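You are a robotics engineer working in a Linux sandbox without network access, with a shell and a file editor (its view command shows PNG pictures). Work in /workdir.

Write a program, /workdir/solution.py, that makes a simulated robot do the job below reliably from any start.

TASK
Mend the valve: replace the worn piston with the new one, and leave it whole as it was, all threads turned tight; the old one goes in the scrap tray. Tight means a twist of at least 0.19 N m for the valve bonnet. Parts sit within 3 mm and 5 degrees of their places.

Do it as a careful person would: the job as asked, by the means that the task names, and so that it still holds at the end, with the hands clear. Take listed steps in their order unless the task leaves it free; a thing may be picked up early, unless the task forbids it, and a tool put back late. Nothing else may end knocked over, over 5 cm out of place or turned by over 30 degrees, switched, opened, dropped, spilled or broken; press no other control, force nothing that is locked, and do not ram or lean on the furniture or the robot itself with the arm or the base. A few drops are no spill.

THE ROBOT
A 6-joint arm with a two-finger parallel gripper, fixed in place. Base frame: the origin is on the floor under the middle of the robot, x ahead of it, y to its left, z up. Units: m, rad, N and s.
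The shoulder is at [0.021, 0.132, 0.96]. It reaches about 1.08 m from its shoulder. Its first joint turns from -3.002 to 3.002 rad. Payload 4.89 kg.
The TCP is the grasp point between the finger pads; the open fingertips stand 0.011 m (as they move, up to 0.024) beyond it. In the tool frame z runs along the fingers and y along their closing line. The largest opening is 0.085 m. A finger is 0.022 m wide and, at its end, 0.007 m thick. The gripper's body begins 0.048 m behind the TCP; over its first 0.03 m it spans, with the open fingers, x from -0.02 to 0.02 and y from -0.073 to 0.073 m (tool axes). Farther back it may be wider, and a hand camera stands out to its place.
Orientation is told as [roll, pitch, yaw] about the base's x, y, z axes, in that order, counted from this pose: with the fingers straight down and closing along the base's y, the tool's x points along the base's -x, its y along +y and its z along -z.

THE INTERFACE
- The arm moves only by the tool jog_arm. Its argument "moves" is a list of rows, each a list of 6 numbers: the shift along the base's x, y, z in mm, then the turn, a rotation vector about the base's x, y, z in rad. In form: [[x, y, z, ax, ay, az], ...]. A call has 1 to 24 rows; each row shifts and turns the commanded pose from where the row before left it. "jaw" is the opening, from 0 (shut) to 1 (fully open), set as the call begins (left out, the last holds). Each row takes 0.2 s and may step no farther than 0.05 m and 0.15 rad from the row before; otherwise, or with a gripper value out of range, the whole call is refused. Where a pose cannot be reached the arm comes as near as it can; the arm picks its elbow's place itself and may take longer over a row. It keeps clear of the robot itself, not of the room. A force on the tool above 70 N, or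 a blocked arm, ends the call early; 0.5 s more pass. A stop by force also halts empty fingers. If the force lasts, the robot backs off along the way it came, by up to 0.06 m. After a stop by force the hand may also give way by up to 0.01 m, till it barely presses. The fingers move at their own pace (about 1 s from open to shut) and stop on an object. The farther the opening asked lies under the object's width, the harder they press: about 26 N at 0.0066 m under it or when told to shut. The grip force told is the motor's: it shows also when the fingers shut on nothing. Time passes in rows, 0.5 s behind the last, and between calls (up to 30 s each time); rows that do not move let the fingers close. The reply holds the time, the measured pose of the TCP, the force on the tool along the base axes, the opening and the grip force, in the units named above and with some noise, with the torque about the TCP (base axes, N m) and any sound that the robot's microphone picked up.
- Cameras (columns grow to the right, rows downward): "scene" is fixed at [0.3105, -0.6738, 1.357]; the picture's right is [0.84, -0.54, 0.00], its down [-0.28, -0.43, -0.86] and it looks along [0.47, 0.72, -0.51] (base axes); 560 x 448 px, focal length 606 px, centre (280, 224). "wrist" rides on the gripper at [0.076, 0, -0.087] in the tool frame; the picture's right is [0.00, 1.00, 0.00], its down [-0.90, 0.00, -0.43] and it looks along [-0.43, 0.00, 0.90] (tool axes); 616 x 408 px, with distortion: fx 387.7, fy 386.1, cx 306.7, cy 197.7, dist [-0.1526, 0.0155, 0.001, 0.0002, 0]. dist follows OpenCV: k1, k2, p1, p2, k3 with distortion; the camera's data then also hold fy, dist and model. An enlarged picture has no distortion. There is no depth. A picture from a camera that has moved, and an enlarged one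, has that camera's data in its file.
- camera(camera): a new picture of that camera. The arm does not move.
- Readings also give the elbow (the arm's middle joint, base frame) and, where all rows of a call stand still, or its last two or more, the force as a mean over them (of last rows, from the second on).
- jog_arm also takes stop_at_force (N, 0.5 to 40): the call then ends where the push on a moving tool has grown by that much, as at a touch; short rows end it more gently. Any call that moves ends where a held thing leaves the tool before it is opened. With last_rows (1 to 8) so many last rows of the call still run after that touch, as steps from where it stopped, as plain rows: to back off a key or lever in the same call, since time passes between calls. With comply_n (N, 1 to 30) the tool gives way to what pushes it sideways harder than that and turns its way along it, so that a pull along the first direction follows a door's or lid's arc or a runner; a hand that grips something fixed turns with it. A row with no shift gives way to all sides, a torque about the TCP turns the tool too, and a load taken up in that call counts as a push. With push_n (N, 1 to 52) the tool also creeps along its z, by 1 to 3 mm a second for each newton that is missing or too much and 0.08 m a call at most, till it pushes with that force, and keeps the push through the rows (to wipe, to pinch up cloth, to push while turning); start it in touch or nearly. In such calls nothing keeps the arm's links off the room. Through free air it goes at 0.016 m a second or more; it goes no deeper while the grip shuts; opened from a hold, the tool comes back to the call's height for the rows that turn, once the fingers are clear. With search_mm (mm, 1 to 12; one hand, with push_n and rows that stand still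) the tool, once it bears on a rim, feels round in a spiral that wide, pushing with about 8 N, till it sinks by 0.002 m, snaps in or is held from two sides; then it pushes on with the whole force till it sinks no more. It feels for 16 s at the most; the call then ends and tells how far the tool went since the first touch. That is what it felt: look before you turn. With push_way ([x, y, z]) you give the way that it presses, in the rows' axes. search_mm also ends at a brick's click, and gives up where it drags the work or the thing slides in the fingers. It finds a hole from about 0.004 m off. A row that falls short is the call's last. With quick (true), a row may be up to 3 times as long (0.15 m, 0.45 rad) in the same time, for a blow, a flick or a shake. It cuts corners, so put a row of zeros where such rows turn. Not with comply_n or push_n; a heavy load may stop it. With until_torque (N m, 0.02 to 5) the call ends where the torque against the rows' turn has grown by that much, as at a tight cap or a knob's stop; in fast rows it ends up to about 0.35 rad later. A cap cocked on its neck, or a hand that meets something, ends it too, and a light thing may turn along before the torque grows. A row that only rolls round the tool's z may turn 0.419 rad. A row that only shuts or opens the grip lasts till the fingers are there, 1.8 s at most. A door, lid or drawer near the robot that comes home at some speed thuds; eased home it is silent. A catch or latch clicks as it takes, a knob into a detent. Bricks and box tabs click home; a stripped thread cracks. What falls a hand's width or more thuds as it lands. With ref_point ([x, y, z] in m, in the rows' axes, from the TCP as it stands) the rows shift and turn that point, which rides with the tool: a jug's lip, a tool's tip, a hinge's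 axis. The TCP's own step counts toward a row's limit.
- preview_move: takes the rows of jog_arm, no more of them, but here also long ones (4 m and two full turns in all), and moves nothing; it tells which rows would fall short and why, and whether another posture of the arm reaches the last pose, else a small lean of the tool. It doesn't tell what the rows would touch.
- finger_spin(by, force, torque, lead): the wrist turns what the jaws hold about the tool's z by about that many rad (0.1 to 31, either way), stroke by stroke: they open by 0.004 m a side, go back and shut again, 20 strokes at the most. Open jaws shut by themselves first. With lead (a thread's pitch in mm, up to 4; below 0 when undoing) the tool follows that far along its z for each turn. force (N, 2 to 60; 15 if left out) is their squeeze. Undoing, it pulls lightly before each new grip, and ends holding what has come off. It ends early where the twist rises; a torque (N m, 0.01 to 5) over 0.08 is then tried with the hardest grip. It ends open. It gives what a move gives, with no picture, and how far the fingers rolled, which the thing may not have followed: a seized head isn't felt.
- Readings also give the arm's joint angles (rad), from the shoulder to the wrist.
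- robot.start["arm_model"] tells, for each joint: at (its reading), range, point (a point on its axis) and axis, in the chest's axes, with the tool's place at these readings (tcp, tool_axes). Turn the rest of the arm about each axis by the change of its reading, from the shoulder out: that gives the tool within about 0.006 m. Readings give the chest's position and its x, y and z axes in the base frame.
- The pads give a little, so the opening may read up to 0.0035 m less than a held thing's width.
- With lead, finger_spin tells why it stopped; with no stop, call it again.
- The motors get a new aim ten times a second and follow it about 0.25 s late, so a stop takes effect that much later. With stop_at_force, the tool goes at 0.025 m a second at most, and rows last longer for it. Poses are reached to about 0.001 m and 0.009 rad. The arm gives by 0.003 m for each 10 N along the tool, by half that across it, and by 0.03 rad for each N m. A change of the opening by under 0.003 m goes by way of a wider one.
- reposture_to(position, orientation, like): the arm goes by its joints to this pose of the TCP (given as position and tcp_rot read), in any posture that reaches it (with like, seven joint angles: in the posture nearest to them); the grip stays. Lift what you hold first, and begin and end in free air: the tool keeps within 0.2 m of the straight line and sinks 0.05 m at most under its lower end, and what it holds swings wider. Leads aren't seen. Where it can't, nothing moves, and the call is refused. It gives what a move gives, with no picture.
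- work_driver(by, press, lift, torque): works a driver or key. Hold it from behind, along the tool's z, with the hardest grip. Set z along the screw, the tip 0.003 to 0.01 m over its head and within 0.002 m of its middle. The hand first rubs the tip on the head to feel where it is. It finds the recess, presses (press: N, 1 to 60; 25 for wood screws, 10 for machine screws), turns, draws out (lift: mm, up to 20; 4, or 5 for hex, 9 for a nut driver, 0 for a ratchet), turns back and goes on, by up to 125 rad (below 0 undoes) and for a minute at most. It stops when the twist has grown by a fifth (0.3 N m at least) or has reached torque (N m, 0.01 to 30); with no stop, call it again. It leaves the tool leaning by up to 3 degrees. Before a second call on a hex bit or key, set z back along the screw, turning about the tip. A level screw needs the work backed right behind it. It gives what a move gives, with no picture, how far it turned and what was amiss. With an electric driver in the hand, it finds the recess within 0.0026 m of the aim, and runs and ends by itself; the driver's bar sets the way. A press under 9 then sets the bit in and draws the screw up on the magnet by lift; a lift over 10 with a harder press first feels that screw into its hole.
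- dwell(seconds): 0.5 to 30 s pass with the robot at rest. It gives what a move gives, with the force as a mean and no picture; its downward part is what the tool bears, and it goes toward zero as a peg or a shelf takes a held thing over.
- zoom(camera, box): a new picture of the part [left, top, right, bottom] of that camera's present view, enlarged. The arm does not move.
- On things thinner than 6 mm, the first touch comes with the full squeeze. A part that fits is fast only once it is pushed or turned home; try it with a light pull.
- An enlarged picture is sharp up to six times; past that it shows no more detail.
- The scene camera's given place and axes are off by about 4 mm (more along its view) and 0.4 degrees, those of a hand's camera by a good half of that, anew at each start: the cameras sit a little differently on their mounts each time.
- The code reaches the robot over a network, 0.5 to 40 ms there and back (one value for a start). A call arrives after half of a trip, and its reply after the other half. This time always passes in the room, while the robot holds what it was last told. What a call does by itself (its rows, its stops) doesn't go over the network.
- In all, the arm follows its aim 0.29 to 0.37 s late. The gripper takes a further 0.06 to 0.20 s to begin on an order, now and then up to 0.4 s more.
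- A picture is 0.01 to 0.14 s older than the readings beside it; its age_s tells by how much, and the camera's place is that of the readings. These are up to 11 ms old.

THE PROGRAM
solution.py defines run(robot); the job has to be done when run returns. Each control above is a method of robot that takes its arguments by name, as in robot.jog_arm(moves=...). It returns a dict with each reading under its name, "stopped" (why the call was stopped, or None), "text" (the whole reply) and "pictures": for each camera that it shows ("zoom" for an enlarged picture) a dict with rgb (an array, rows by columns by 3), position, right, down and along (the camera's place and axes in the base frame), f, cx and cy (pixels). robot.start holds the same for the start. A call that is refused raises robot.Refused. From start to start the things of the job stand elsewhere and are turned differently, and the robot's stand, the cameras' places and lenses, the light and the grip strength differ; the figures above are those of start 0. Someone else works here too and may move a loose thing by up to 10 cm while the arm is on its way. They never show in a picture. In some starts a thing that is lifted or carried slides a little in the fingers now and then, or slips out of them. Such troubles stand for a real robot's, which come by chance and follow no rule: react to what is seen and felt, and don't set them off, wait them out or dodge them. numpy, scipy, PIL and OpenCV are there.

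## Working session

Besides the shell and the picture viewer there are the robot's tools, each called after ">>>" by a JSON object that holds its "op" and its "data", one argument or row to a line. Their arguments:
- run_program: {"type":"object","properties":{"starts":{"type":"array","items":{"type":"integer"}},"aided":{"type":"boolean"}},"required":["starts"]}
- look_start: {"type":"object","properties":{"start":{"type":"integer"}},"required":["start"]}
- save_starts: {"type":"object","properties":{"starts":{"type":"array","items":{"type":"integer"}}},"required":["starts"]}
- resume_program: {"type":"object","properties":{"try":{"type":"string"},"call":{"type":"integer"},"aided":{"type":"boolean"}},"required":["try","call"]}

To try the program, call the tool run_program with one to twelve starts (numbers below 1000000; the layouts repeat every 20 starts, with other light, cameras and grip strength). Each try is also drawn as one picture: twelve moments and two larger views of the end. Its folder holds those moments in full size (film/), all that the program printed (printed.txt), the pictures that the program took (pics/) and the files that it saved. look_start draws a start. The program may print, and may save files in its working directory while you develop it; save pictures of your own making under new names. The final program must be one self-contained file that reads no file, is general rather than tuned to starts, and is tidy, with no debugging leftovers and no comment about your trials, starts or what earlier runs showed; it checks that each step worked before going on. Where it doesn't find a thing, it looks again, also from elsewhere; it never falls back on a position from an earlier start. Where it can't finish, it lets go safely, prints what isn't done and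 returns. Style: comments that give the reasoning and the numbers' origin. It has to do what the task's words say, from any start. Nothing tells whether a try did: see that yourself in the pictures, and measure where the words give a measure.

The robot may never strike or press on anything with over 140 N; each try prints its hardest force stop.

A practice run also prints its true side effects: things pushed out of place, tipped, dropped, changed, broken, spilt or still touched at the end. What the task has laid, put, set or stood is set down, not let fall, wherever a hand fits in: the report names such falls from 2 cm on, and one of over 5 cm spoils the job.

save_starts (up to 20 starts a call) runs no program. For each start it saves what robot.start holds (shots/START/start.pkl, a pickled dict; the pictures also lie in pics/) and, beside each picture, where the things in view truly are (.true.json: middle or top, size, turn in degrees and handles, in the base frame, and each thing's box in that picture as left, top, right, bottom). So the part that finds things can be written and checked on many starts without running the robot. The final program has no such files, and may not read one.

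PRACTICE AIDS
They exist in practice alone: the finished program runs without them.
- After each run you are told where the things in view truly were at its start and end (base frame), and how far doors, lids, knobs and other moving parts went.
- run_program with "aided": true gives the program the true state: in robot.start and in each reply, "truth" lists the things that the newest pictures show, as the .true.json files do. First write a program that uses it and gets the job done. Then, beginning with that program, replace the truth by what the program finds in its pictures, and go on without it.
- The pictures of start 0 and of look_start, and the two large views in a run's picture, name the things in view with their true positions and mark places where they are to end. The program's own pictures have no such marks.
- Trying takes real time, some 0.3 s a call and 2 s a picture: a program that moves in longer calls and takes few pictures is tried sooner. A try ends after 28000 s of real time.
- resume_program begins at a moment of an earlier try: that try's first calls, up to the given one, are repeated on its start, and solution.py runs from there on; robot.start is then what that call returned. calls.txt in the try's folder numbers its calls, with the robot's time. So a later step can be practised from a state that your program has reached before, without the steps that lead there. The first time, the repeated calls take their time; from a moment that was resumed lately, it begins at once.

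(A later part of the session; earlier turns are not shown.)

```bash
cd /workdir && cat src/c_pic.py src/d_fit.py
```

```text
# ------------------------------------------------------------------------------------- pictures

# Tints as (log R/G, log B/G) minus those of the table top, read off the materials.  Taking the
# table's own tint away removes the colour cast of light and camera; the ratios remove shadows.
TINTS = {
    "table": (0.0, 0.0), "steel": (-0.05, 0.14), "plate": (-0.12, 0.22), "brass": (0.16, -0.55),
    "brown": (0.125, -0.245), "copper": (0.47, -0.37), "red": (0.95, 0.0), "blue": (-0.62, 0.58),
}
# Shade, reflections and blurred edges push a material toward these tints.
KINDRED = {"blue": ("plate", "steel"), "steel": ("plate",), "brass": ("brown",),
           "brown": ("brass", "copper")}
STRIPES = 0.02  # change of brightness per pixel that stands out from the grain, which has 0.005
DARK = 0.25     # below this share of the table's brightness the tint is mostly grain


class Picture:
    """A camera picture that knows its geometry and the material seen at each pixel."""

    def __init__(self, raw, mount=np.zeros(6), tint=None, hand=None):
        """`mount` corrects the camera's place; `hand` holds points of the hand that hide things."""
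        self.raw, self.mount = raw, mount
        self.told_origin = np.asarray(raw["position"], float)
        self.told_axes = np.array([raw["right"], raw["down"], raw["along"]], float)
        rgb = np.asarray(raw["rgb"], np.float32)
        self.grey = rgb.mean(axis=2)
        self.seen = np.ones(self.grey.shape, np.float32)
        if hand is not None:
            self.seen -= self.cover(hand, 0.004)

        smooth = cv2.GaussianBlur(rgb, (0, 0), 1.0) + 4.0      # the 4 keeps black finite
        tints = np.log(smooth[..., [0, 2]] / smooth[..., [1]])
        if tint is None:
            # Most of what lies at table height within easy reach is the bare table top.
            x, y = np.mgrid[0.6:0.9:0.005, -0.3:0.3:0.005]
            patch = np.dstack([x, y, np.full_like(x, NOMINAL_TABLE)])
            found = self.sample(tints, patch)[self.sample(self.seen, patch) > 0.99]
            tint = found[np.argmax(KDTree(found).query_ball_point(found, 0.02, return_length=True))]
        # The tint drifts by a few hundredths over the room, so it is taken anew in each picture.
        table = (np.linalg.norm(tints - tint, axis=2) < 0.05) & (self.seen > 0)
        if table.sum() < 500:
            table = self.seen > 0
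        else:
            tint = np.median(tints[table], axis=0)
        self.tint = tint
        self.brightness = smooth.max(axis=2) / np.median(smooth.max(axis=2)[table])
        away = (tints - tint)[:, :, None, :] - np.array(list(TINTS.values()), np.float32)
        self.labels = np.argmin((away ** 2).sum(axis=3), axis=2)
        self.labels[(self.brightness < DARK) | (self.seen == 0)] = -1

    def frame(self, mount=None):
        """The camera's true origin and its axes (as rows)."""
        mount = self.mount if mount is None else mount
        axes = Rotation.from_rotvec(mount[3:]).as_matrix() @ self.told_axes
        return self.told_origin + mount[:3] @ self.told_axes, axes

    def project(self, points, mount=None):
        """Pixel positions of points, with OpenCV's model of the lens."""
        origin, axes = self.frame(mount)
        local = (points - origin) @ axes.T
        depth = np.maximum(local[..., 2], 1e-3)
        x, y = local[..., 0] / depth, local[..., 1] / depth
        if self.raw.get("dist") is not None:
            k1, k2, p1, p2, k3 = self.raw["dist"]
            r2 = x * x + y * y
            gain = 1 + r2 * (k1 + r2 * (k2 + r2 * k3))
            x, y = (x * gain + 2 * p1 * x * y + p2 * (r2 + 2 * x * x),
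                    y * gain + 2 * p2 * x * y + p1 * (r2 + 2 * y * y))
        focal = [self.raw["f"], self.raw.get("fy", self.raw["f"])]
        pixels = np.stack([x, y], axis=-1) * focal + [self.raw["cx"], self.raw["cy"]]
        return np.clip(pixels, -5000, 5000).astype(np.float64)

    def sample(self, image, points, outside=0.0):
        """Values of a per-pixel image at a 2-D array of points."""
        return read(image, self.project(points), outside)

    def cover(self, points, radius):
        """The pixels covered by balls of that radius round the points."""
        origin, axes = self.frame()
        depth = (points - origin) @ axes[2]
        points, depth = points[depth > 0.02], depth[depth > 0.02]
        mask = np.zeros(self.grey.shape, np.uint8)
        for (u, v), size in zip(self.project(points), self.raw["f"] * radius / depth):
            cv2.circle(mask, (round(u), round(v)), math.ceil(size), 1, -1)
        return mask

    def under(self, height):
        """For each pixel, the point at that height which it looks at."""
        raw, (origin, axes) = self.raw, self.frame()
        lens = np.array([[raw["f"], 0, raw["cx"]], [0, raw.get("fy", raw["f"]), raw["cy"]], [0, 0, 1]])
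        pixels = np.dstack(np.indices(self.grey.shape)[::-1]).astype(np.float32)
        flat = cv2.undistortPoints(pixels.reshape(-1, 1, 2), lens, np.array(raw["dist"], float))
        rays = flat.reshape(pixels.shape) @ axes[:2] + axes[2]
        return origin + rays * ((height - origin[2]) / np.minimum(rays[..., 2:], -0.01))

    def slope(self):
        """The gradient of the brightness, as a share of the brightness."""
        shade = cv2.GaussianBlur(np.log(self.grey + 4), (0, 0), 0.7)
        return np.dstack(np.gradient(shade)[::-1])

    def striped(self):
        """Where the brightness goes up and down within a few pixels; across an edge it goes one way."""
        either_way = cv2.GaussianBlur(np.linalg.norm(self.slope, axis=2), (0, 0), 2)
        return either_way - np.linalg.norm(cv2.GaussianBlur(self.slope, (0, 0), 2), axis=2) > STRIPES

    def lines(self):
        """The direction along edges, as cosine and sine of twice its angle; 0 where there is none."""
        across, down = self.slope[..., 0], self.slope[..., 1]
        moments = cv2.GaussianBlur(np.dstack([down ** 2 - across ** 2, -2 * across * down,
                                              down ** 2 + across ** 2]), (0, 0), 1.5)
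        return moments[..., :2] / (moments[..., 2:] + STRIPES ** 2) * self.seen[..., None]

    def shows(self, *materials):
        """1 where the pixel shows one of these materials, else 0."""
        return np.isin(self.labels, [list(TINTS).index(m) for m in materials]).astype(np.float32)


def read(image, pixels, outside=0.0):
    """Interpolates an image at a 2-D array of pixel positions."""
    return cv2.remap(image, pixels.astype(np.float32), None, cv2.INTER_LINEAR,
                     borderMode=cv2.BORDER_CONSTANT, borderValue=outside)


# ------------------------------------------------------------------------------ finding the valve

CELL = 0.005
GRID = np.moveaxis(np.mgrid[0.3:1.3:CELL, -0.8:0.8:CELL], 0, -1)    # all that the arm can reach


def plan(height):
    """The map's cells as points at that height."""
    return np.dstack([GRID, np.full(GRID.shape[:2], height)])


def cells(points):
    """Index of the map's cell under each point."""
    index = np.rint((np.asarray(points)[..., :2] - GRID[0, 0]) / CELL).astype(int)
    return tuple(np.moveaxis(np.clip(index, 0, np.array(GRID.shape[:2]) - 1), -1, 0))


def local(points, frame):
    """Points in the axes of a thing whose (x, y, ..., yaw) is `frame`."""
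    turn = Rotation.from_rotvec(frame[-1] * UP).as_matrix()[:2, :2]
    return (points[..., :2] - frame[:2]) @ turn


def beyond(points, size):
    """How far points lie outside a rectangle about the origin; negative inside."""
    return (np.abs(points) - np.asarray(size)[:2] / 2).max(axis=-1)


def spot(maps, pattern, turn_range):
    """The (x, y, yaw) at which a pattern matches best, and how well (0 to 1).

    For points in the pattern's own axes, `pattern` gives one mask for each map: where it is to be 1.
    """
    offsets = np.moveaxis(np.mgrid[-50:51, -50:51], 0, -1) * CELL
    matches = []
    for yaw in np.radians(np.arange(-turn_range, turn_range, 3)):
        masks = pattern(local(offsets, [0, 0, yaw]))
        score = np.prod([cv2.filter2D(image, -1, mask / mask.sum(), borderType=cv2.BORDER_CONSTANT)
                         for image, mask in zip(maps, masks)], axis=0)
        matches.append((np.r_[GRID.reshape(-1, 2)[score.argmax()], yaw], score.max()))
    return max(matches, key=lambda match: match[1])


def spot_box(picture, material, size, height):
    """Finds a rectangle of that material and size with bare table round it."""
    def pattern(points):
        outside = beyond(points, size)
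        return (outside < 0) & (outside > -0.025), (outside > 0) & (outside < 0.025)

    maps = [picture.sample(picture.shows(shown), plan(height)) for shown in (material, "table")]
    return spot(maps, pattern, 90)


def spot_plate(picture):
    """The valve's rough (x, y, table height, yaw), or None."""
    (x, y, yaw), score = spot_box(picture, "plate", PLATE, NOMINAL_TABLE)
    # The valve hides up to half of the plate's rim and of the table round it.
    return np.array([x, y, NOMINAL_TABLE, yaw]) if score > 0.25 else None


def plate_outline(valve, eye):
    """Points on the plate's outline as seen from `eye`, and the outward direction at each.

    `valve` is (x, y, table height, yaw).  A side that faces the eye shows its lower edge.
    """
    turn = Rotation.from_rotvec(valve[3] * UP).as_matrix()
    points, outward = [], []
    for axis, sign in itertools.product((0, 1), (1, -1)):
        normal, along = sign * turn[:, axis], turn[:, 1 - axis]
        middle = valve[:3] + normal * PLATE[axis] / 2
        if (eye - middle) @ normal < 0:
            middle = middle + PLATE[2] * UP
        count = round(PLATE[1 - axis] / 0.004)
        offsets = np.linspace(-0.47, 0.47, count) * PLATE[1 - axis]
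        points.append(middle + np.outer(offsets, along))
        outward.append(np.tile(normal, (count, 1)))
    return np.vstack(points), np.vstack(outward)


def plate_edges(picture, valve, mount, reach):
    """Looks for the step from dark plate to bare table within `reach` pixels of the outline.

    Returns which outline points have one, the step's pixel, and the direction across it.
    """
    points, outward = plate_outline(valve, picture.told_origin)
    start = picture.project(points, mount)
    along = picture.project(points + 0.001 * np.cross(UP, outward), mount) - start
    across = along[:, ::-1] * [1, -1] / np.maximum(np.linalg.norm(along, axis=1), 1e-9)[:, None]
    across *= np.sign(((picture.project(points + 0.001 * outward, mount) - start) * across)
                      .sum(axis=1, keepdims=True))
    steps = np.arange(-reach, reach + 0.1, 0.25)

    def profile(image, shift):
        return read(image, start[:, None] + (steps + shift)[:, None] * across[:, None])

    rise = profile(picture.grey, 0.75) - profile(picture.grey, -0.75)
    fits = profile(picture.shows("plate"), -4) * profile(picture.shows("table"), 3) > 0.5
    peak = np.argmax(rise * fits, axis=1)[:, None]
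    height = np.take_along_axis(rise * fits, peak, axis=1)
    weight = np.maximum(rise - height / 2, 0) * (np.abs(steps - steps[peak]) <= 2)
    offset = (weight * steps).sum(axis=1) / np.maximum(weight.sum(axis=1), 1e-9)
    good = height[:, 0] > 3         # grey levels; the grain is about 1
    return good, (start + offset[:, None] * across)[good], across[good]


def calibrate(pictures, valve, mount):
    """Fits the valve's place and the camera's mount so that the plate's edges match in all views.

    Returns both, and how many edge points lie within a pixel of the fit.
    """
    # The mount is known to about 3 mm and 0.3 degrees; the valve's place is left almost free.
    spread = np.array([0.1, 0.1, 0.02, 1.0] + [0.003] * 3 + [0.005] * 3)
    prior = np.r_[valve, np.zeros(6)]
    state = np.r_[valve, mount]
    for reach in (20, 8, 4, 3):
        edges = [plate_edges(picture, state[:4], state[4:], reach) for picture in pictures]

        def misses(trial):
            rows = []
            for picture, (good, pixels, across) in zip(pictures, edges):
                points = plate_outline(trial[:4], picture.told_origin)[0][good]
                rows.append(((picture.project(points, trial[4:]) - pixels) * across).sum(axis=1))
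            return np.concatenate(rows + [(trial - prior) / spread])

        fit = optimize.least_squares(misses, state, x_scale=spread, loss="soft_l1", f_scale=0.5)
        state = fit.x
    return state[:4], state[4:], int((np.abs(fit.fun[:-10]) < 1).sum())


# ---------------------------------------------------------------------------- finding the parts

class Sighting:
    """What one picture tells about one part."""

    def __init__(self, part, picture, others, open_view):
        """`others` lists (points, materials) of known things.  Their pixels tell nothing, and
        neither do those outside `open_view`."""
        self.part, self.picture = part, picture
        self.eye = picture.frame()[0]
        hit = picture.shows(part.material)
        if part.coil:
            hit = np.maximum(hit, picture.striped() * picture.shows("table", "plate"))
        telling = np.maximum((picture.labels >= 0) - picture.shows(*KINDRED[part.material]), hit)
        for points, materials in others:
            clash = np.maximum(picture.shows(*materials), hit * (part.material in materials))
            telling *= 1 - picture.cover(points, 0.004) * clash
        telling *= open_view
        self.hit = cv2.GaussianBlur(hit * telling, (0, 0), 1.5)
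        self.miss = cv2.GaussianBlur(telling, (0, 0), 1.5) - self.hit
        self.shade = (picture.brightness < 0.45) * picture.seen
        self.lines = picture.lines()

    def weigh(self, centres, axis, step):
        """For the part at each of these centres: the area (m^2) that looks right, the area that
        looks wrong, and the whole area that should show its material."""
        part, turn = self.part, turn_to(axis)
        points, normals, areas = surface(part.profile, step)
        offsets = (points - part.height / 2 * UP) @ turn.T
        rays = self.eye - centres.mean(axis=0) - offsets
        rays /= np.linalg.norm(rays, axis=1, keepdims=True)
        facing = ((rays @ turn) * normals).sum(axis=1)
        front = facing > 0
        points, normals, offsets, rays, facing = (
            values[front] for values in (points, normals, offsets, rays, facing))
        weights = areas[front] * facing * ~hidden(part, points + 0.0015 * normals, rays @ turn)

        in_socket = (np.hypot(points[:, 0], points[:, 1]) < part.socket) & (normals[:, 2] < -0.9)
        # The socket is small, but it alone tells the knob's foot from its top: it counts threefold.
        socket_weights = 3 * weights * in_socket
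        weights = weights * ~in_socket
        sure = weights
        if part.mirror:     # what reflects downward may show the table, and counts only if right
            reflected = 2 * facing * (normals @ turn[2]) - rays[:, 2]
            sure = weights * np.clip(0.5 + 2 * reflected, 0, 1)

        pixels = self.picture.project(centres[:, None] + offsets)
        right, wrong = read(self.hit, pixels) @ weights, read(self.miss, pixels) @ sure
        if part.socket:
            shade = read(self.shade, pixels[:, in_socket]) if in_socket.any() else pixels[:, :0, 0]
            right = right + shade @ socket_weights[in_socket]
            wrong = wrong + (1 - shade) @ socket_weights[in_socket]
        return right, wrong, sure.sum() + socket_weights.sum()

    def rim_length(self, centres, axis, step):
        """For the part at each of these centres: the length of its rims that lies along edges."""
        part, turn, middle = self.part, turn_to(axis), centres.mean(axis=0)
        points = rims(part, step)
        offsets = (points - part.height / 2 * UP) @ turn.T
        ray = (self.eye - middle) / np.linalg.norm(self.eye - middle)
        shown = ~hidden(part, points, np.tile(ray @ turn, (len(points), 1)))
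        offsets, onward = offsets[shown], np.cross(UP, points[shown]) @ turn.T
        way = (self.picture.project(middle + offsets + 0.01 * onward)
               - self.picture.project(middle + offsets))
        twice = 2 * np.arctan2(way[:, 1], way[:, 0])
        lines = read(self.lines, self.picture.project(centres[:, None] + offsets))
        return step * (lines[..., 0] @ np.cos(twice) + lines[..., 1] @ np.sin(twice))

    def vote(self, points):
        """Whether the picture speaks for (up to 1) or against the part's middle at these points."""
        size = 0.4 * self.part.radius * self.picture.raw["f"] / np.linalg.norm(self.eye - points[0, 0])
        return self.picture.sample(cv2.GaussianBlur(self.hit - self.miss, (0, 0), size), points)

    def confirms(self, place):
        right, wrong, whole = self.weigh(place.centre[None], place.axis, 0.002)
        return right[0] > max(1.5 * wrong[0], 0.4 * whole)

    def around(self, centre):
        """The area (m^2) that shows the part's material in and closely round the part."""
        radius = 1.35 * math.hypot(self.part.radius, self.part.height / 2)
        disc = surface(((0, 0), (1000 * radius, 0)), 0.002)
        ray = (self.eye - centre) / np.linalg.norm(self.eye - centre)
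        points = centre + disc[0] @ turn_to(ray).T
        return self.picture.sample(self.hit, points[None])[0] @ disc[2]

    def blobs(self, height):
        """Middles of part-sized patches of the part's material, the clearest first."""
        image = self.picture.sample(self.hit, plan(height))
        size = self.part.radius / CELL
        response = (cv2.GaussianBlur(image, (0, 0), 0.6 * size)
                    - cv2.GaussianBlur(image, (0, 0), 1.4 * size))
        # A whole part answers with about 0.5, a knob on its side with 0.25.
        peaks = (response == ndimage.maximum_filter(response, 9)) & (response > 0.12)
        return GRID[peaks][np.argsort(-response[peaks])]


@functools.cache
def section(profile):
    """The part's cut, by radius and height in mm."""
    image = np.zeros((100, 100), np.uint8)
    return cv2.fillPoly(image, [np.rint(profile).astype(np.int32)], 1).T.astype(bool)


def hidden(part, points, rays):
    """Whether the part itself lies between these points and the eye (in the part's own axes)."""
    probes = 1000 * (points[:, None] + np.arange(0.003, 0.045, 0.004)[:, None] * rays[:, None])
    radius = np.clip(np.rint(np.hypot(probes[..., 0], probes[..., 1])), 0, 99).astype(int)
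    height = np.clip(np.rint(probes[..., 2]), -1, 99).astype(int)
    return section(part.profile)[radius, height].any(axis=1)


def rest_height(part, axis):
    """Height of the part's centre over a level surface that it touches."""
    return -part_points(part, Place(np.zeros(3), axis), 0.002)[:, 2].min()


def fit_part(sightings, near, table, any_way):
    """The place of the part that best explains the sightings, and how well (1 is perfect).

    Unless `any_way`, the part is taken to stand upright at the height `table`.
    """
    part = sightings[0].part

    def score(centres, axis, step):
        # In mm^2; a rim counts as a band 3 mm wide.
        total = 0.0
        for sighting in sightings:
            right, wrong, _ = sighting.weigh(centres, axis, step)
            total += right - wrong + 0.003 * sighting.rim_length(centres, axis, step)
        return total * 1e6

    def unpack(values, start):
        if not any_way:
            return Place(start.centre + np.r_[values, 0], UP)
        axis = turn_to(start.axis) @ [30 * values[3], 30 * values[4], 1]
        return Place(start.centre + values[:3], axis / np.linalg.norm(axis))

    def refine(start):
        def cost(values):
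            place = unpack(values, start)
            sunk = max(0.0, table + rest_height(part, place.axis) - place.centre[2] - 0.001)
            return 1e5 * sunk - score(place.centre[None], place.axis, 0.002)[0]

        size = 5 if any_way else 2
        simplex = np.vstack([np.zeros(size), 0.004 * np.eye(size)])
        result = optimize.minimize(cost, simplex[0], method="Nelder-Mead", options={
            "initial_simplex": simplex, "xatol": 2e-4, "fatol": 1.0, "maxfev": 250})
        return result.fun, unpack(result.x, start)

    middle = np.r_[near, table]
    if any_way:     # it may rest on the valve, so the views first vote on where in space it is
        space = np.moveaxis(np.mgrid[-0.04:0.041:0.004, -0.04:0.041:0.004, 0.01:0.13:0.004], 0, -1)
        space = (middle + space).reshape(-1, space.shape[2], 3)
        middle = space.reshape(-1, 3)[np.argmax(sum(each.vote(space) for each in sightings))]
    shifts = np.mgrid[-4:5, -4:5, -2 * any_way:2 * any_way + 1:2].reshape(3, -1).T * 0.004
    points, _, areas = surface(part.profile, 0.004)
    lopsided = part.height / 2 - np.average(points[:, 2], weights=areas)    # centre over its bulk
    starts = []
    for tilt in np.radians(np.arange(0, (91 if part.coil else 181) if any_way else 1, 30)):
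        trials = []
        for heading in np.radians(np.arange(0, 360 if math.sin(tilt) > 0.1 else 1, 24)):
            axis = axis_from(tilt, heading)
            centres = middle + shifts + any_way * lopsided * axis
            centres[:, 2] = np.maximum(centres[:, 2], table + rest_height(part, axis))
            scores = score(centres, axis, 0.004)
            trials.append((scores.max(), Place(centres[scores.argmax()], axis)))
        starts += sorted(trials, key=lambda trial: -trial[0])[:2]
    starts.sort(key=lambda trial: -trial[0])
    place = min((refine(start) for _, start in starts[:5]), key=lambda result: result[0])[1]

    # Intersection over union of where the material should be and where it is.
    both = either = 0.0
    for sighting in sightings:
        right, wrong, whole = sighting.weigh(place.centre[None], place.axis, 0.002)
        both += right[0]
        either += max(right[0] + wrong[0], 0.7 * whole)
        either += max(0.0, sighting.around(place.centre) - right[0])
    return place, both / either
```

```bash
cd /workdir && cat src/e_bench.py src/f_arm.py
```

```text
# ------------------------------------------------------------------------------ map of the table

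class Bench:
    """What is known of the table and of the things on it."""

    def __init__(self, valve):
        self.valve = valve                              # x, y, table height, yaw
        self.views = np.zeros(GRID.shape[:2])           # how many pictures show each cell
        self.bare = np.zeros(GRID.shape[:2])            # in how many of them it is table top
        self.tray = None                                # x, y, yaw
        self.places = {}                                # Part -> Place; a held part has none
        self.top = np.ones(GRID.shape[:2], bool)        # the table's extent
        self.leaflet = np.zeros(GRID.shape[:2])         # its height over the table

    @property
    def table(self):
        return self.valve[2]

    def home(self, part):
        return standing(part, self.valve[:3] + part.seat * UP)

    def note(self, picture):
        """Enters where this picture shows the table top."""
        self.views += picture.sample(picture.seen, plan(self.table))
        self.bare += picture.sample(picture.shows("table"), plan(self.table))

    def outline_table(self):
        """Works out the table's extent and the leaflet's place from the pictures noted so far."""
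        bare = self.bare / np.maximum(self.views, 1)
        patches = ndimage.label(ndimage.binary_opening(bare > 0.5, iterations=2))[0]
        largest = patches == np.argmax(np.bincount(patches[patches > 0]))
        hull = cv2.convexHull(cv2.findNonZero(largest.astype(np.uint8)))
        self.top = cv2.fillConvexPoly(np.zeros(bare.shape, np.uint8), hull, 1) > 0

        def lower_edge(points):
            depth, side = points[..., 0], np.abs(points[..., 1]) - LEAFLET[1] / 2
            front, back = (depth < 0) & (depth > -0.03), (depth > 0) & (depth < 0.03)
            return back & (side < 0), front & (side < 0), back & (side > 0) & (side < 0.03)

        covered = (np.minimum(self.views, 1) - bare) * (GRID[..., 0] > self.valve[0] + 0.03)
        edge, score = spot([covered, bare, bare], lower_edge, 45)
        if score > 0.25:
            points = local(GRID, edge)
            under = beyond(points - [LEAFLET[0] / 2, 0], LEAFLET) < 0.005
            # It leans back by 27 degrees, so it rises by 2 for each 1 of depth.
            self.leaflet = under * np.clip(2 * points[..., 0], 0, LEAFLET[2])

    def body_points(self):
        return np.vstack([box_points(PIPE, self.valve[:3], self.valve[3]),
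                          surface(BODY, 0.003)[0] + self.valve[:3]])

    def heights(self, spread, without=None):
        """Height of the highest thing in each cell, widened by `spread` cells."""
        things = [self.body_points(), box_points(PLATE, self.valve[:3], self.valve[3])]
        things += [part_points(part, place) for part, place in self.places.items()
                   if part is not without]
        if self.tray is not None:
            box = box_points(TRAY, np.r_[self.tray[:2], self.table], self.tray[2])
            things.append(box[~self.in_tray(box, 0.006) | (box[:, 2] <= self.table)])
        points = np.vstack(things)
        heights = self.table + self.leaflet
        np.maximum.at(heights, cells(points), points[:, 2])
        reach = np.hypot(*np.mgrid[-spread:spread + 1, -spread:spread + 1]) <= spread + 0.3
        return cv2.dilate(heights, reach.astype(np.uint8))

    def in_tray(self, points, margin):
        """Whether points lie over the tray, at least `margin` from its outer walls."""
        return beyond(local(points, self.tray), TRAY) < -margin

    def ground(self, xy):
        """Height of what a loose part stands on there: the tray's floor, the plate or the table."""
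        if beyond(local(xy, self.valve), PLATE) < 0:
            return self.table + PLATE[2]
        return self.table + TRAY_FLOOR * (self.tray is not None and self.in_tray(xy, 0.0))

    def at_valve(self, xy):
        return np.linalg.norm(xy[:2] - self.valve[:2]) < 0.05

    def sighting(self, part, picture):
        # Dim brass and the fringes of brass and copper look like the worn piston's brown.
        others = [(self.body_points(), ("brass", "copper", "brown", "plate"))]
        # The plate's screws are steel, and its edges blur to the same tint.
        screws = SCREWS / 2 * [[1, 1, 0], [1, -1, 0], [-1, 1, 0], [-1, -1, 0]] + PLATE[2] * UP
        screws = self.valve[:3] + Rotation.from_rotvec(self.valve[3] * UP).apply(screws)
        edges = plate_outline(self.valve, picture.told_origin)[0]
        others.append((np.vstack([screws, edges, edges + PLATE[2] / 2 * UP]), ("steel",)))
        for other, place in self.places.items():
            if other is not part:
                others.append((part_points(other, place, 0.004), (other.material, "brown")))
        # Floor, wall and leaflet are grey like steel, and the leaflet has the parts drawn on it.
        open_view = (self.room() > 0.012)[cells(picture.under(self.table))]
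        face = plan(self.table + self.leaflet)[(self.leaflet > 0) & (self.leaflet < LEAFLET[2])]
        return Sighting(part, picture, others, open_view * (1 - picture.cover(face, 0.015)))

    def room(self):
        """How far each cell lies from the table's edges and from the leaflet."""
        return ndimage.distance_transform_edt(self.top & (self.leaflet == 0)) * CELL

    def route(self, start, goal, floor, rolls):
        """Points from start to goal on which a part that slips is least likely to be lost."""
        # Each 2 cm of height count like the way once more; so does each 1 cm near an edge.
        fall = (floor - floor.min()) / 0.02
        if rolls:   # it glances off the valve outward: behind it is the leaflet, in front the floor
            outward = GRID - self.valve[:2]
            fall *= 2 - np.cos(np.arctan2(outward[..., 1], outward[..., 0]))
        edge = np.maximum(0.07 - ndimage.distance_transform_edt(self.top) * CELL, 0) / 0.01
        toll = 1 + fall + edge + 100 * (np.linalg.norm(GRID, axis=2) > REACH)
        number = np.arange(toll.size).reshape(toll.shape)
        pairs = [(number[1:], number[:-1], 1), (number[:, 1:], number[:, :-1], 1),
                 (number[1:, 1:], number[:-1, :-1], 1.42), (number[1:, :-1], number[:-1, 1:], 1.42)]
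        links = [(a.ravel(), b.ravel(), length * (toll.flat[a.ravel()] + toll.flat[b.ravel()]))
                 for a, b, length in pairs]
        first, second, cost = (np.concatenate(column) for column in zip(*links))
        graph = sparse.csr_matrix((cost, (first, second)), shape=(toll.size, toll.size))
        onward = csgraph.dijkstra(graph, directed=False, indices=number[cells(goal)],
                                  return_predecessors=True)[1]
        points, cell = [start[:2]], onward[number[cells(start)]]
        while cell >= 0:
            points.append(GRID.reshape(-1, 2)[cell])
            cell = onward[cell]
        return np.array(points[:-1] + [goal[:2]] if len(points) > 1 else [start[:2], goal[:2]])


def floor_at(heights, pose, points):
    """The lowest TCP height at which the points that ride with the hand clear everything."""
    points = attitude(pose).apply(points)
    return (heights[cells(points + pose[:3])] - points[:, 2]).max()


def floor_map(heights, pose, points):
    """`floor_at` for each cell, with the hand turned as in `pose`."""
    points = attitude(pose).apply(points)
    index = np.rint(points[:, :2] / CELL).astype(int)
    pad = np.abs(index).max()
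    underside = np.full((2 * pad + 1, 2 * pad + 1), np.inf)
    np.minimum.at(underside, tuple((index + pad).T), points[:, 2])
    padded, floor = np.pad(heights, pad, mode="edge"), np.full(heights.shape, -np.inf)
    for i, j in np.argwhere(np.isfinite(underside)):
        window = padded[i:i + heights.shape[0], j:j + heights.shape[1]]
        np.maximum(floor, window - underside[i, j], out=floor)
    return floor


# -------------------------------------------------------------------------------------- the arm

OPEN = 0.085
YAW_LIMIT = 2.6     # the last joint turns 3.05 rad each way, and the first uses up to 0.4 of that
STILL = [0.0] * 6


def rows_between(start, goal, pace):
    """Rows for jog_arm from pose to pose.  Going by the angles keeps the wrist inside its range."""
    count = max(math.ceil(np.linalg.norm((goal - start)[:3]) / pace - 1e-6),
                math.ceil(np.abs((goal - start)[3:]).sum() / 0.145 - 1e-3), 0)
    return [[*1000 * (b - a)[:3], *(attitude(b) * attitude(a).inv()).as_rotvec()]
            for a, b in itertools.pairwise(np.linspace(start, goal, count + 1))]


def at_height(pose, z):
    return np.r_[pose[:2], z, pose[3:]]


class Arm:
    """Absolute moves on top of jog_arm's relative ones, and a watch on what the fingers hold."""

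    def __init__(self, robot):
        self.robot, self.reading = robot, robot.start
        self.aim = self.pose        # the commanded pose, which the rows count from
        self.hold = None            # the opening while a part is held

    @property
    def pose(self):
        return np.r_[self.reading["position"], self.reading["tcp_rot"]]

    @property
    def opening(self):
        return self.reading["opening"]

    def jog(self, rows, **options):
        """Runs up to 24 rows and tells whether something ended them early."""
        rows = np.array(rows, float)
        self.reading = self.robot.jog_arm(moves=rows.tolist(), **options)
        stopped = self.reading["stopped"] or ""
        start, turn = self.aim, attitude(self.aim)
        for row in rows:
            turn = Rotation.from_rotvec(row[3:]) * turn
        self.aim = np.r_[start[:3] + rows[:, :3].sum(axis=0) / 1000, turn.as_euler("xyz")]
        if "row's line" in stopped:
            line = (self.aim - start)[:3] / np.linalg.norm((self.aim - start)[:3])
            self.aim[:3] = start[:3] + line * (line @ (self.pose - start)[:3])
        elif stopped or "push_n" in options or not self.is_at(self.aim, 0.008):
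            self.aim = self.pose    # after a stop, or out of reach, the robot counts from here
        if self.hold is not None and (self.opening < self.hold - 0.004 or "left the" in stopped):
            self.hold = None
            raise Slipped
        return bool(stopped)

    def is_at(self, pose, within):
        error = np.abs(self.pose - pose)
        return error[:3].max() < within and error[3:].max() < 8 * within

    def move(self, *poses, pace=0.045, opening=None):
        """Goes through the poses in free air, `pace` per row, and lets the arm come to rest."""
        rows = []
        for start, goal in itertools.pairwise([self.aim, *poses]):
            rows += rows_between(start, goal, pace)
        rows += [STILL] * 2
        options = {} if opening is None else {"jaw": min(opening / OPEN, 1.0)}
        for first in range(0, len(rows), 24):
            if self.jog(rows[first:first + 24], **options):
                raise Trouble("the arm met something on its way")

    def reaches(self, pose):
        poses = np.linspace(self.aim, pose, 13)
        rows = [[*1000 * (b - a)[:3], *(attitude(b) * attitude(a).inv()).as_rotvec()]
                for a, b in itertools.pairwise(poses)]
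        return "would fall short" not in self.robot.preview_move(moves=np.array(rows).tolist())

    def settle(self, pose):
        """Friction in the joints leaves up to 1.5 mm; asking for the rest again removes it."""
        for _ in range(3):
            shift = (pose - self.pose)[:3]
            turn = (attitude(pose) * attitude(self.pose).inv()).as_rotvec()
            if (np.abs(shift) < [0.0005, 0.0005, 0.001]).all() and np.abs(turn).max() < 0.008:
                break
            self.jog([0.8 * np.r_[np.clip(1000 * shift, -8, 8), np.clip(turn, -0.05, 0.05)]])

    def feel(self, z, force):
        """Goes straight up or down to that height, gently; True if that force ended it first."""
        way = z - self.aim[2]
        count = int(np.clip(abs(way) / 0.003, 1, 24))
        return self.jog([[0, 0, 1000 * way / count, 0, 0, 0]] * count, stop_at_force=force)

    def search(self, force):
        """Feels round for the hole under the held part and pushes it in."""
        self.jog([STILL] * 2, push_n=force, search_mm=5)

    def resists_pull(self):
        """Whether the held part is fast.  The pull grows by 1.5 N a step, and ends at 3 N."""
        start, fast = at_height(self.aim, self.pose[2]), False
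        self.move(start)
        while not fast and self.aim[2] < start[2] + 0.005:
            self.jog([[0, 0, 0.5, 0, 0, 0]] + [STILL] * 4)
            fast = self.reading["mean force"][2] < -3
        self.move(start)
        return fast

    def spin(self, angle, on_thread=False, **options):
        """Turns about the vertical, counter-clockwise from above, following the thread if asked."""
        count = max(1, math.ceil(abs(angle) / 0.4))
        rise = 1000 * THREAD_PITCH * angle / (2 * math.pi) if on_thread else 0.0
        return self.jog([[0, 0, rise / count, 0, 0, angle / count]] * count, **options)

    def jaws(self, opening):
        self.hold = None
        self.jog([STILL], jaw=min(opening / OPEN, 1.0))

    def shut_on(self, width):
        """Shuts the fingers; True if they now hold something of that width."""
        self.jaws(0.0)
        if -0.0045 < self.opening - width < 0.003:      # the pads give by up to 3.5 mm
            self.hold = self.opening
        return self.hold is not None

    def twist(self):
        """Torque on the hand about the vertical: a mean, as single readings scatter by 0.03."""
        readings = []
        for _ in range(3):
            self.jog([STILL])
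            readings.append(self.reading["wrist_torque"][2])
        return np.mean(readings)
```

```bash
cd /workdir && sed -n 1,300p src/g_job.py
```

```text
# -------------------------------------------------------------------------------------- the job

NEAR, MIDWAY, FAR = 0.25, 0.3, 0.45     # camera to table: for a part, plate or tray, overview
ROOM = 0.024                # the fingers open by this much more than the part is wide
CLEARANCE = 0.012           # a carried part passes this far over everything
TIGHT = 0.32                # N m; 0.19 is asked, and the bonnet came undone at about 0.35
TRIES = 5


class Mechanic:
    def __init__(self, robot):
        self.robot, self.arm = robot, Arm(robot)
        self.rest = self.arm.pose   # well clear of the table and all that is on it
        self.bench = None
        self.mount, self.tint = np.zeros(6), None
        self.part = None            # the part in the fingers
        self.load = None            # its points, in the hand's axes
        self.doubtful = set()       # parts that may not be standing upright on the table
        # The camera's told place and the TCP reading disagree by about 1 mm.  The fingers go by
        # the TCP reading, so the camera is placed from that, by its lever in its own axes.
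        first = Picture(robot.start["pictures"]["wrist"], tint=np.zeros(2))
        self.lever = first.told_axes @ (first.told_origin - self.arm.pose[:3])

    # ---- moving

    def bulk(self, opening):
        """Points of the hand and of what it holds."""
        points = hand_points(round(min(opening, OPEN), 3))
        return points if self.part is None else np.vstack([points, self.load])

    def travel(self, goal, opening):
        """Takes the empty hand over everything to the goal, or as low over it as is safe."""
        arm, heights = self.arm, self.bench.heights(spread=2)
        points = np.vstack([self.bulk(arm.opening), self.bulk(opening)])
        way = np.abs(goal - arm.aim) @ [1, 1, 0, 0.1, 0.1, 0.1]
        floors = [floor_at(heights, pose, points) + 0.015
                  for pose in np.linspace(arm.aim, goal, 2 + int(way / 0.01))]
        # A thing that has been moved is not on the map; 0.11 m clears the tallest loose one.
        top = max(*floors, self.bench.table + 0.11 if way > 0.01 else 0)
        if arm.aim[2] < top - 0.015:
            arm.move(at_height(arm.aim, top))
        arm.move(at_height(goal, max(top, goal[2])), at_height(goal, max(floors[-1], goal[2])),
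                 opening=opening)

    def carry(self, goal):
        """Takes the held part over the goal, all the way as low as the things on the table allow."""
        arm, heights = self.arm, self.bench.heights(spread=2)
        if self.part is WORN:       # it keeps above the tray's walls, in case the tray is moved
            heights = np.maximum(heights, self.bench.table + TRAY[2])
        points = self.bulk(arm.opening)
        route = self.bench.route(arm.aim, goal, floor_map(heights, arm.aim, points),
                                 rolls=self.part is not ROSE)
        count = max(len(route), math.ceil(np.abs(goal - arm.aim)[3:].sum() / 0.04))
        poses = np.linspace(arm.aim, goal, count)
        for k in (0, 1):
            poses[:, k] = np.interp(np.linspace(0, 1, count), np.linspace(0, 1, len(route)),
                                    route[:, k])
        floors = np.array([floor_at(heights, pose, points) for pose in poses])
        # The arm follows 0.3 s late and cuts corners, so each rise is a ramp that ends 15 mm early.
        apart = np.linalg.norm(poses[:, None, :2] - poses[:, :2], axis=2)
        poses[:, 2] = (floors - 2 * np.maximum(apart - 0.015, 0)).max(axis=1) + CLEARANCE
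        arm.move(poses[0], pace=0.02)
        arm.move(*poses[3::3], poses[-1], pace=0.022)

    def free_spot(self, wish, angles, points, radius):
        """The pose nearest to `wish` where these points can come down to the bare table."""
        bench = self.bench
        floor = floor_map(bench.heights(spread=3), np.r_[0, 0, 0, angles], points)
        free = (floor < floor.min() + 0.001) & (bench.room() > radius + 0.045)
        for _ in range(10):
            if free.any():
                spot = GRID[free][np.argmin(np.linalg.norm(GRID[free] - wish, axis=1))]
                pose = np.r_[spot, floor.min(), angles]
                if self.arm.reaches(pose + [0, 0, 0.1, 0, 0, 0]):
                    return pose
                free &= np.linalg.norm(GRID - spot, axis=2) > 0.06
        raise Trouble("no free place on the table")

    # ---- looking

    def picture(self):
        reply = self.robot.camera(camera="wrist")
        raw, pose = dict(reply["pictures"]["wrist"]), self.arm.pose
        raw["position"] = pose[:3] + self.lever @ [raw["right"], raw["down"], raw["along"]]
        points = self.bulk(self.arm.opening)
        fingers = pose[:3] + attitude(pose).apply(points[points[:, 2] < 0.045])
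        picture = Picture(raw, self.mount, self.tint, fingers)
        if self.tint is None:
            self.tint = picture.tint
        return picture

    def view_pose(self, point, distance, angles):
        """The pose that shows the point above the fingers, 18 degrees from the tool's axis."""
        turn = Rotation.from_euler("xyz", angles)
        pose = np.r_[point - turn.apply(LENS + distance * axis_from(math.radians(162), 0)), angles]
        for _ in range(15):
            if self.arm.reaches(pose):
                break
            pose[:2] *= 0.97        # from nearer the robot the point is still in the picture
        return pose

    def look(self, xy, distance, angles=(0, 0, 0)):
        point = np.r_[xy[:2], self.bench.table + 0.02]
        self.travel(self.view_pose(point, distance, angles), OPEN)
        return self.picture()

    def overview_points(self, sideways):
        """Where to aim to see the table from its front edge to the leaflet."""
        return [self.bench.valve[:2] + [dx, dy]
                for k, dy in enumerate(sideways) for dx in (-0.16, 0.02)[::(-1) ** k]]

    def find_valve(self):
        """Spots the plate, then calibrates the camera on it from all sides."""
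        arm = self.arm
        rough = spot_plate(Picture(self.robot.start["pictures"]["scene"]))
        guesses = [] if rough is None else [rough[:2]]
        guesses += [np.array([x, y]) for x in (0.8, 0.6) for y in (0.0, -0.35, 0.35)]
        for guess in guesses:
            # Nothing is mapped yet, so the hand keeps above the leaflet's top.
            pose = self.view_pose(np.r_[guess, NOMINAL_TABLE], FAR, (0, 0, 0))
            arm.move(at_height(arm.aim, max(arm.aim[2], pose[2])), pose, opening=OPEN)
            pictures = [self.picture()]
            valve = spot_plate(pictures[0])
            if valve is not None:
                break
            self.tint = None
        else:
            raise Trouble("the valve is not to be seen")
        valve, _, _ = calibrate(pictures, valve, self.mount)
        self.bench = Bench(valve)
        self.bench.places = {part: self.bench.home(part)
                             for part in (WORN, SPRING, BONNET, ROSE, KNOB)}
        # Leaning views tell heights and the camera's turn; turned ones tell its sideways offset.
        for angles in ((0.45, 0, 0), (-0.45, 0, 0), (0, 0, -1.57), (0, 0, 0), (0, 0, 1.57)):
            pictures.append(self.look(valve, MIDWAY, angles))
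        valve, self.mount, matches = calibrate(pictures, valve, self.mount)
        if matches < 250:           # a good fit has about 600
            raise Trouble("the valve's plate does not match its model")
        self.bench.valve = valve
        self.bench.places = {part: self.bench.home(part) for part in self.bench.places}
        for picture in pictures:
            picture.mount = self.mount
            self.bench.note(picture)

    def survey(self):
        """Maps the table, and finds the tray and the new piston."""
        bench = self.bench
        pictures = [self.look(point, FAR) for point in self.overview_points((0.2, -0.2))]
        for picture in pictures:
            bench.note(picture)
        bench.outline_table()
        bench.tray = max(map(self.spot_tray, pictures), key=lambda match: match[1])[0]
        self.find_tray()
        blobs = [blob for picture in pictures for blob in self.blobs(NEW, picture)]
        bench.places[NEW] = standing(NEW, np.r_[blobs[0] if blobs else bench.valve[:2], bench.table])
        self.find(NEW)

    def spot_tray(self, picture):
        return spot_box(picture, "red", TRAY, self.bench.table + TRAY[2])

    def find_tray(self):
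        """Finds the tray: where it was, else on the whole table."""
        def candidates():
            yield self.bench.tray
            for point in [self.bench.tray, *self.overview_points((-0.2, -0.5, 0.2, 0.5))]:
                tray, score = self.spot_tray(self.look(point, FAR))
                if score > 0.2:
                    yield tray

        for xy in candidates():
            tray, score = self.spot_tray(self.look(xy, MIDWAY))
            if score > 0.55:        # a tray in full view reaches 0.8
                self.bench.tray = tray
                return
        raise Trouble("the scrap tray is not to be seen")

    def blobs(self, part, picture):
        return self.bench.sighting(part, picture).blobs(self.bench.table + 0.02)

    def examine(self, part, xy):
        """Looks closely at a spot where the part may be; returns its place or None."""
        bench = self.bench
        sighting = bench.sighting(part, self.look(xy, NEAR))
        blobs = [blob for blob in sighting.blobs(bench.table + 0.02)
                 if np.linalg.norm(blob - xy) < 0.035]
        if not blobs and not bench.at_valve(xy):    # on the valve it may show only from the side
            return None
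        xy = blobs[0] if blobs else xy
        plain, quality = fit_part([sighting], xy, bench.ground(xy), any_way=False)
        # Standing parts reach 0.85 and fallen ones 0.7 at most; a coil reaches 0.7 and 0.55.
        if part not in self.doubtful and quality > (0.63 if part.coil else 0.78):
            return plain
        sightings = [sighting] + [bench.sighting(part, self.look(xy, NEAR, angles))
                                  for angles in ((0.55, 0, 0), (0, -0.35, 0), (-0.55, 0, 0))]
        place, quality = fit_part(sightings, xy, bench.table, any_way=True)
        if quality < 0.5:
            return None
        if part.coil and place.axis[2] < 0:
            place.axis = -place.axis
        if place.upright and math.dist(place.centre, plain.centre) < 0.004:
            self.doubtful.discard(part)
            return plain            # the more exact of the two, as its height is given
        return place

    def find(self, part):
        """Finds a loose part: where it was, else on the whole table, outward from there."""
        last_seen = self.bench.places.pop(part).centre
        points = sorted(self.overview_points((-0.5, -0.2, 0.2, 0.5)),
                        key=lambda point: np.linalg.norm(point - last_seen[:2]))

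        def candidates():
            yield last_seen[:2]
            for point in [last_seen, *points]:
                yield from self.blobs(part, self.look(point, FAR))[:3]
            yield self.bench.valve[:2]

        for xy in candidates():
            place = self.examine(part, xy)
            if place is not None:
                self.bench.places[part] = place
                return place
        raise Trouble(f"the {part.name} is not to be seen")

    def check_table(self):
        """Sees that the loose parts are where the map has them, as others work here too."""
        bench, pictures = self.bench, []
        for part, place in list(bench.places.items()):
            if part is WORN or part in self.doubtful or bench.at_valve(place.centre):
                continue
            if not any(bench.sighting(part, picture).confirms(place) for picture in pictures):
                pictures.append(self.look(place.centre, FAR))
                if not bench.sighting(part, pictures[-1]).confirms(place):
                    self.find(part)

    # ---- gripping and letting go

    def pinch(self, part, place, pose, width):
        """Comes down round the part and grips it; False if the fingers do not meet that width."""
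        arm = self.arm
        # The fingers stop over the part and feel their way down from there.
        over = part_points(part, place)[:, 2].max() + fingertip(width + ROOM) + 0.01
        self.travel(at_height(pose, max(over, pose[2])), width + ROOM)
        arm.settle(at_height(pose, arm.aim[2]))
        if not arm.feel(pose[2], 8):
            arm.settle(pose)
            if arm.shut_on(width):
                self.part = part
                self.load = attitude(pose).inv().apply(part_points(part, place) - pose[:3])
                self.bench.places.pop(part, None)
                return True
            arm.jaws(width + ROOM)
        arm.move(at_height(arm.aim, arm.aim[2] + 0.06))
        return False

    def lift(self):
        """Raises the held part till it is free.  The knob's catch lets go at about 8 N."""
        arm = self.arm
        clear = floor_at(self.bench.heights(spread=2), arm.aim, self.load)
        if arm.feel(max(clear, arm.aim[2]) + 0.002, 25):
            raise Trouble(f"the {self.part.name} is stuck")

    def let_go(self):
        """Opens the fingers and enters the part where they leave it."""
        arm, part = self.arm, self.part
        self.bench.places[part] = standing(part, arm.pose[:3] - part.grip * UP)
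        self.part = None
        arm.jaws(arm.opening + 0.02)

    def set_down(self):
        """Lowers the held part till it touches, and lets go."""
        lowest = floor_at(np.full(GRID.shape[:2], self.bench.table), self.arm.aim, self.load)
        if not self.arm.feel(lowest - 0.02, 3):
            raise Slipped
        self.let_go()

    def after_slip(self):
        """Frees the hand, and notes that the part lies somewhere near."""
        arm, part = self.arm, self.part
        arm.hold, self.part = None, None
        arm.jaws(0.0)
        if arm.opening > 0.004:     # it has only slid to a thinner place: it must not fall
            arm.feel(self.bench.table + 0.025, 3)
        if part is not None:
            print(f"the {part.name} slipped")
            self.doubtful.add(part)
            self.bench.places[part] = standing(part, np.r_[arm.pose[:2], self.bench.table])
        arm.jaws(min(arm.opening + 0.02, OPEN))
        arm.move(at_height(arm.aim, max(arm.aim[2] + 0.03, self.bench.table + 0.15)))
        self.robot.dwell(seconds=4)     # a round part may still be rolling

    def fetch(self, part):
        """Grips a loose part upright, after standing it up if it has fallen over."""
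        bench = self.bench
        for _ in range(2 * TRIES):
            place = self.find(part)
            if not place.upright:
                self.stand_up(part, place)
                continue
```

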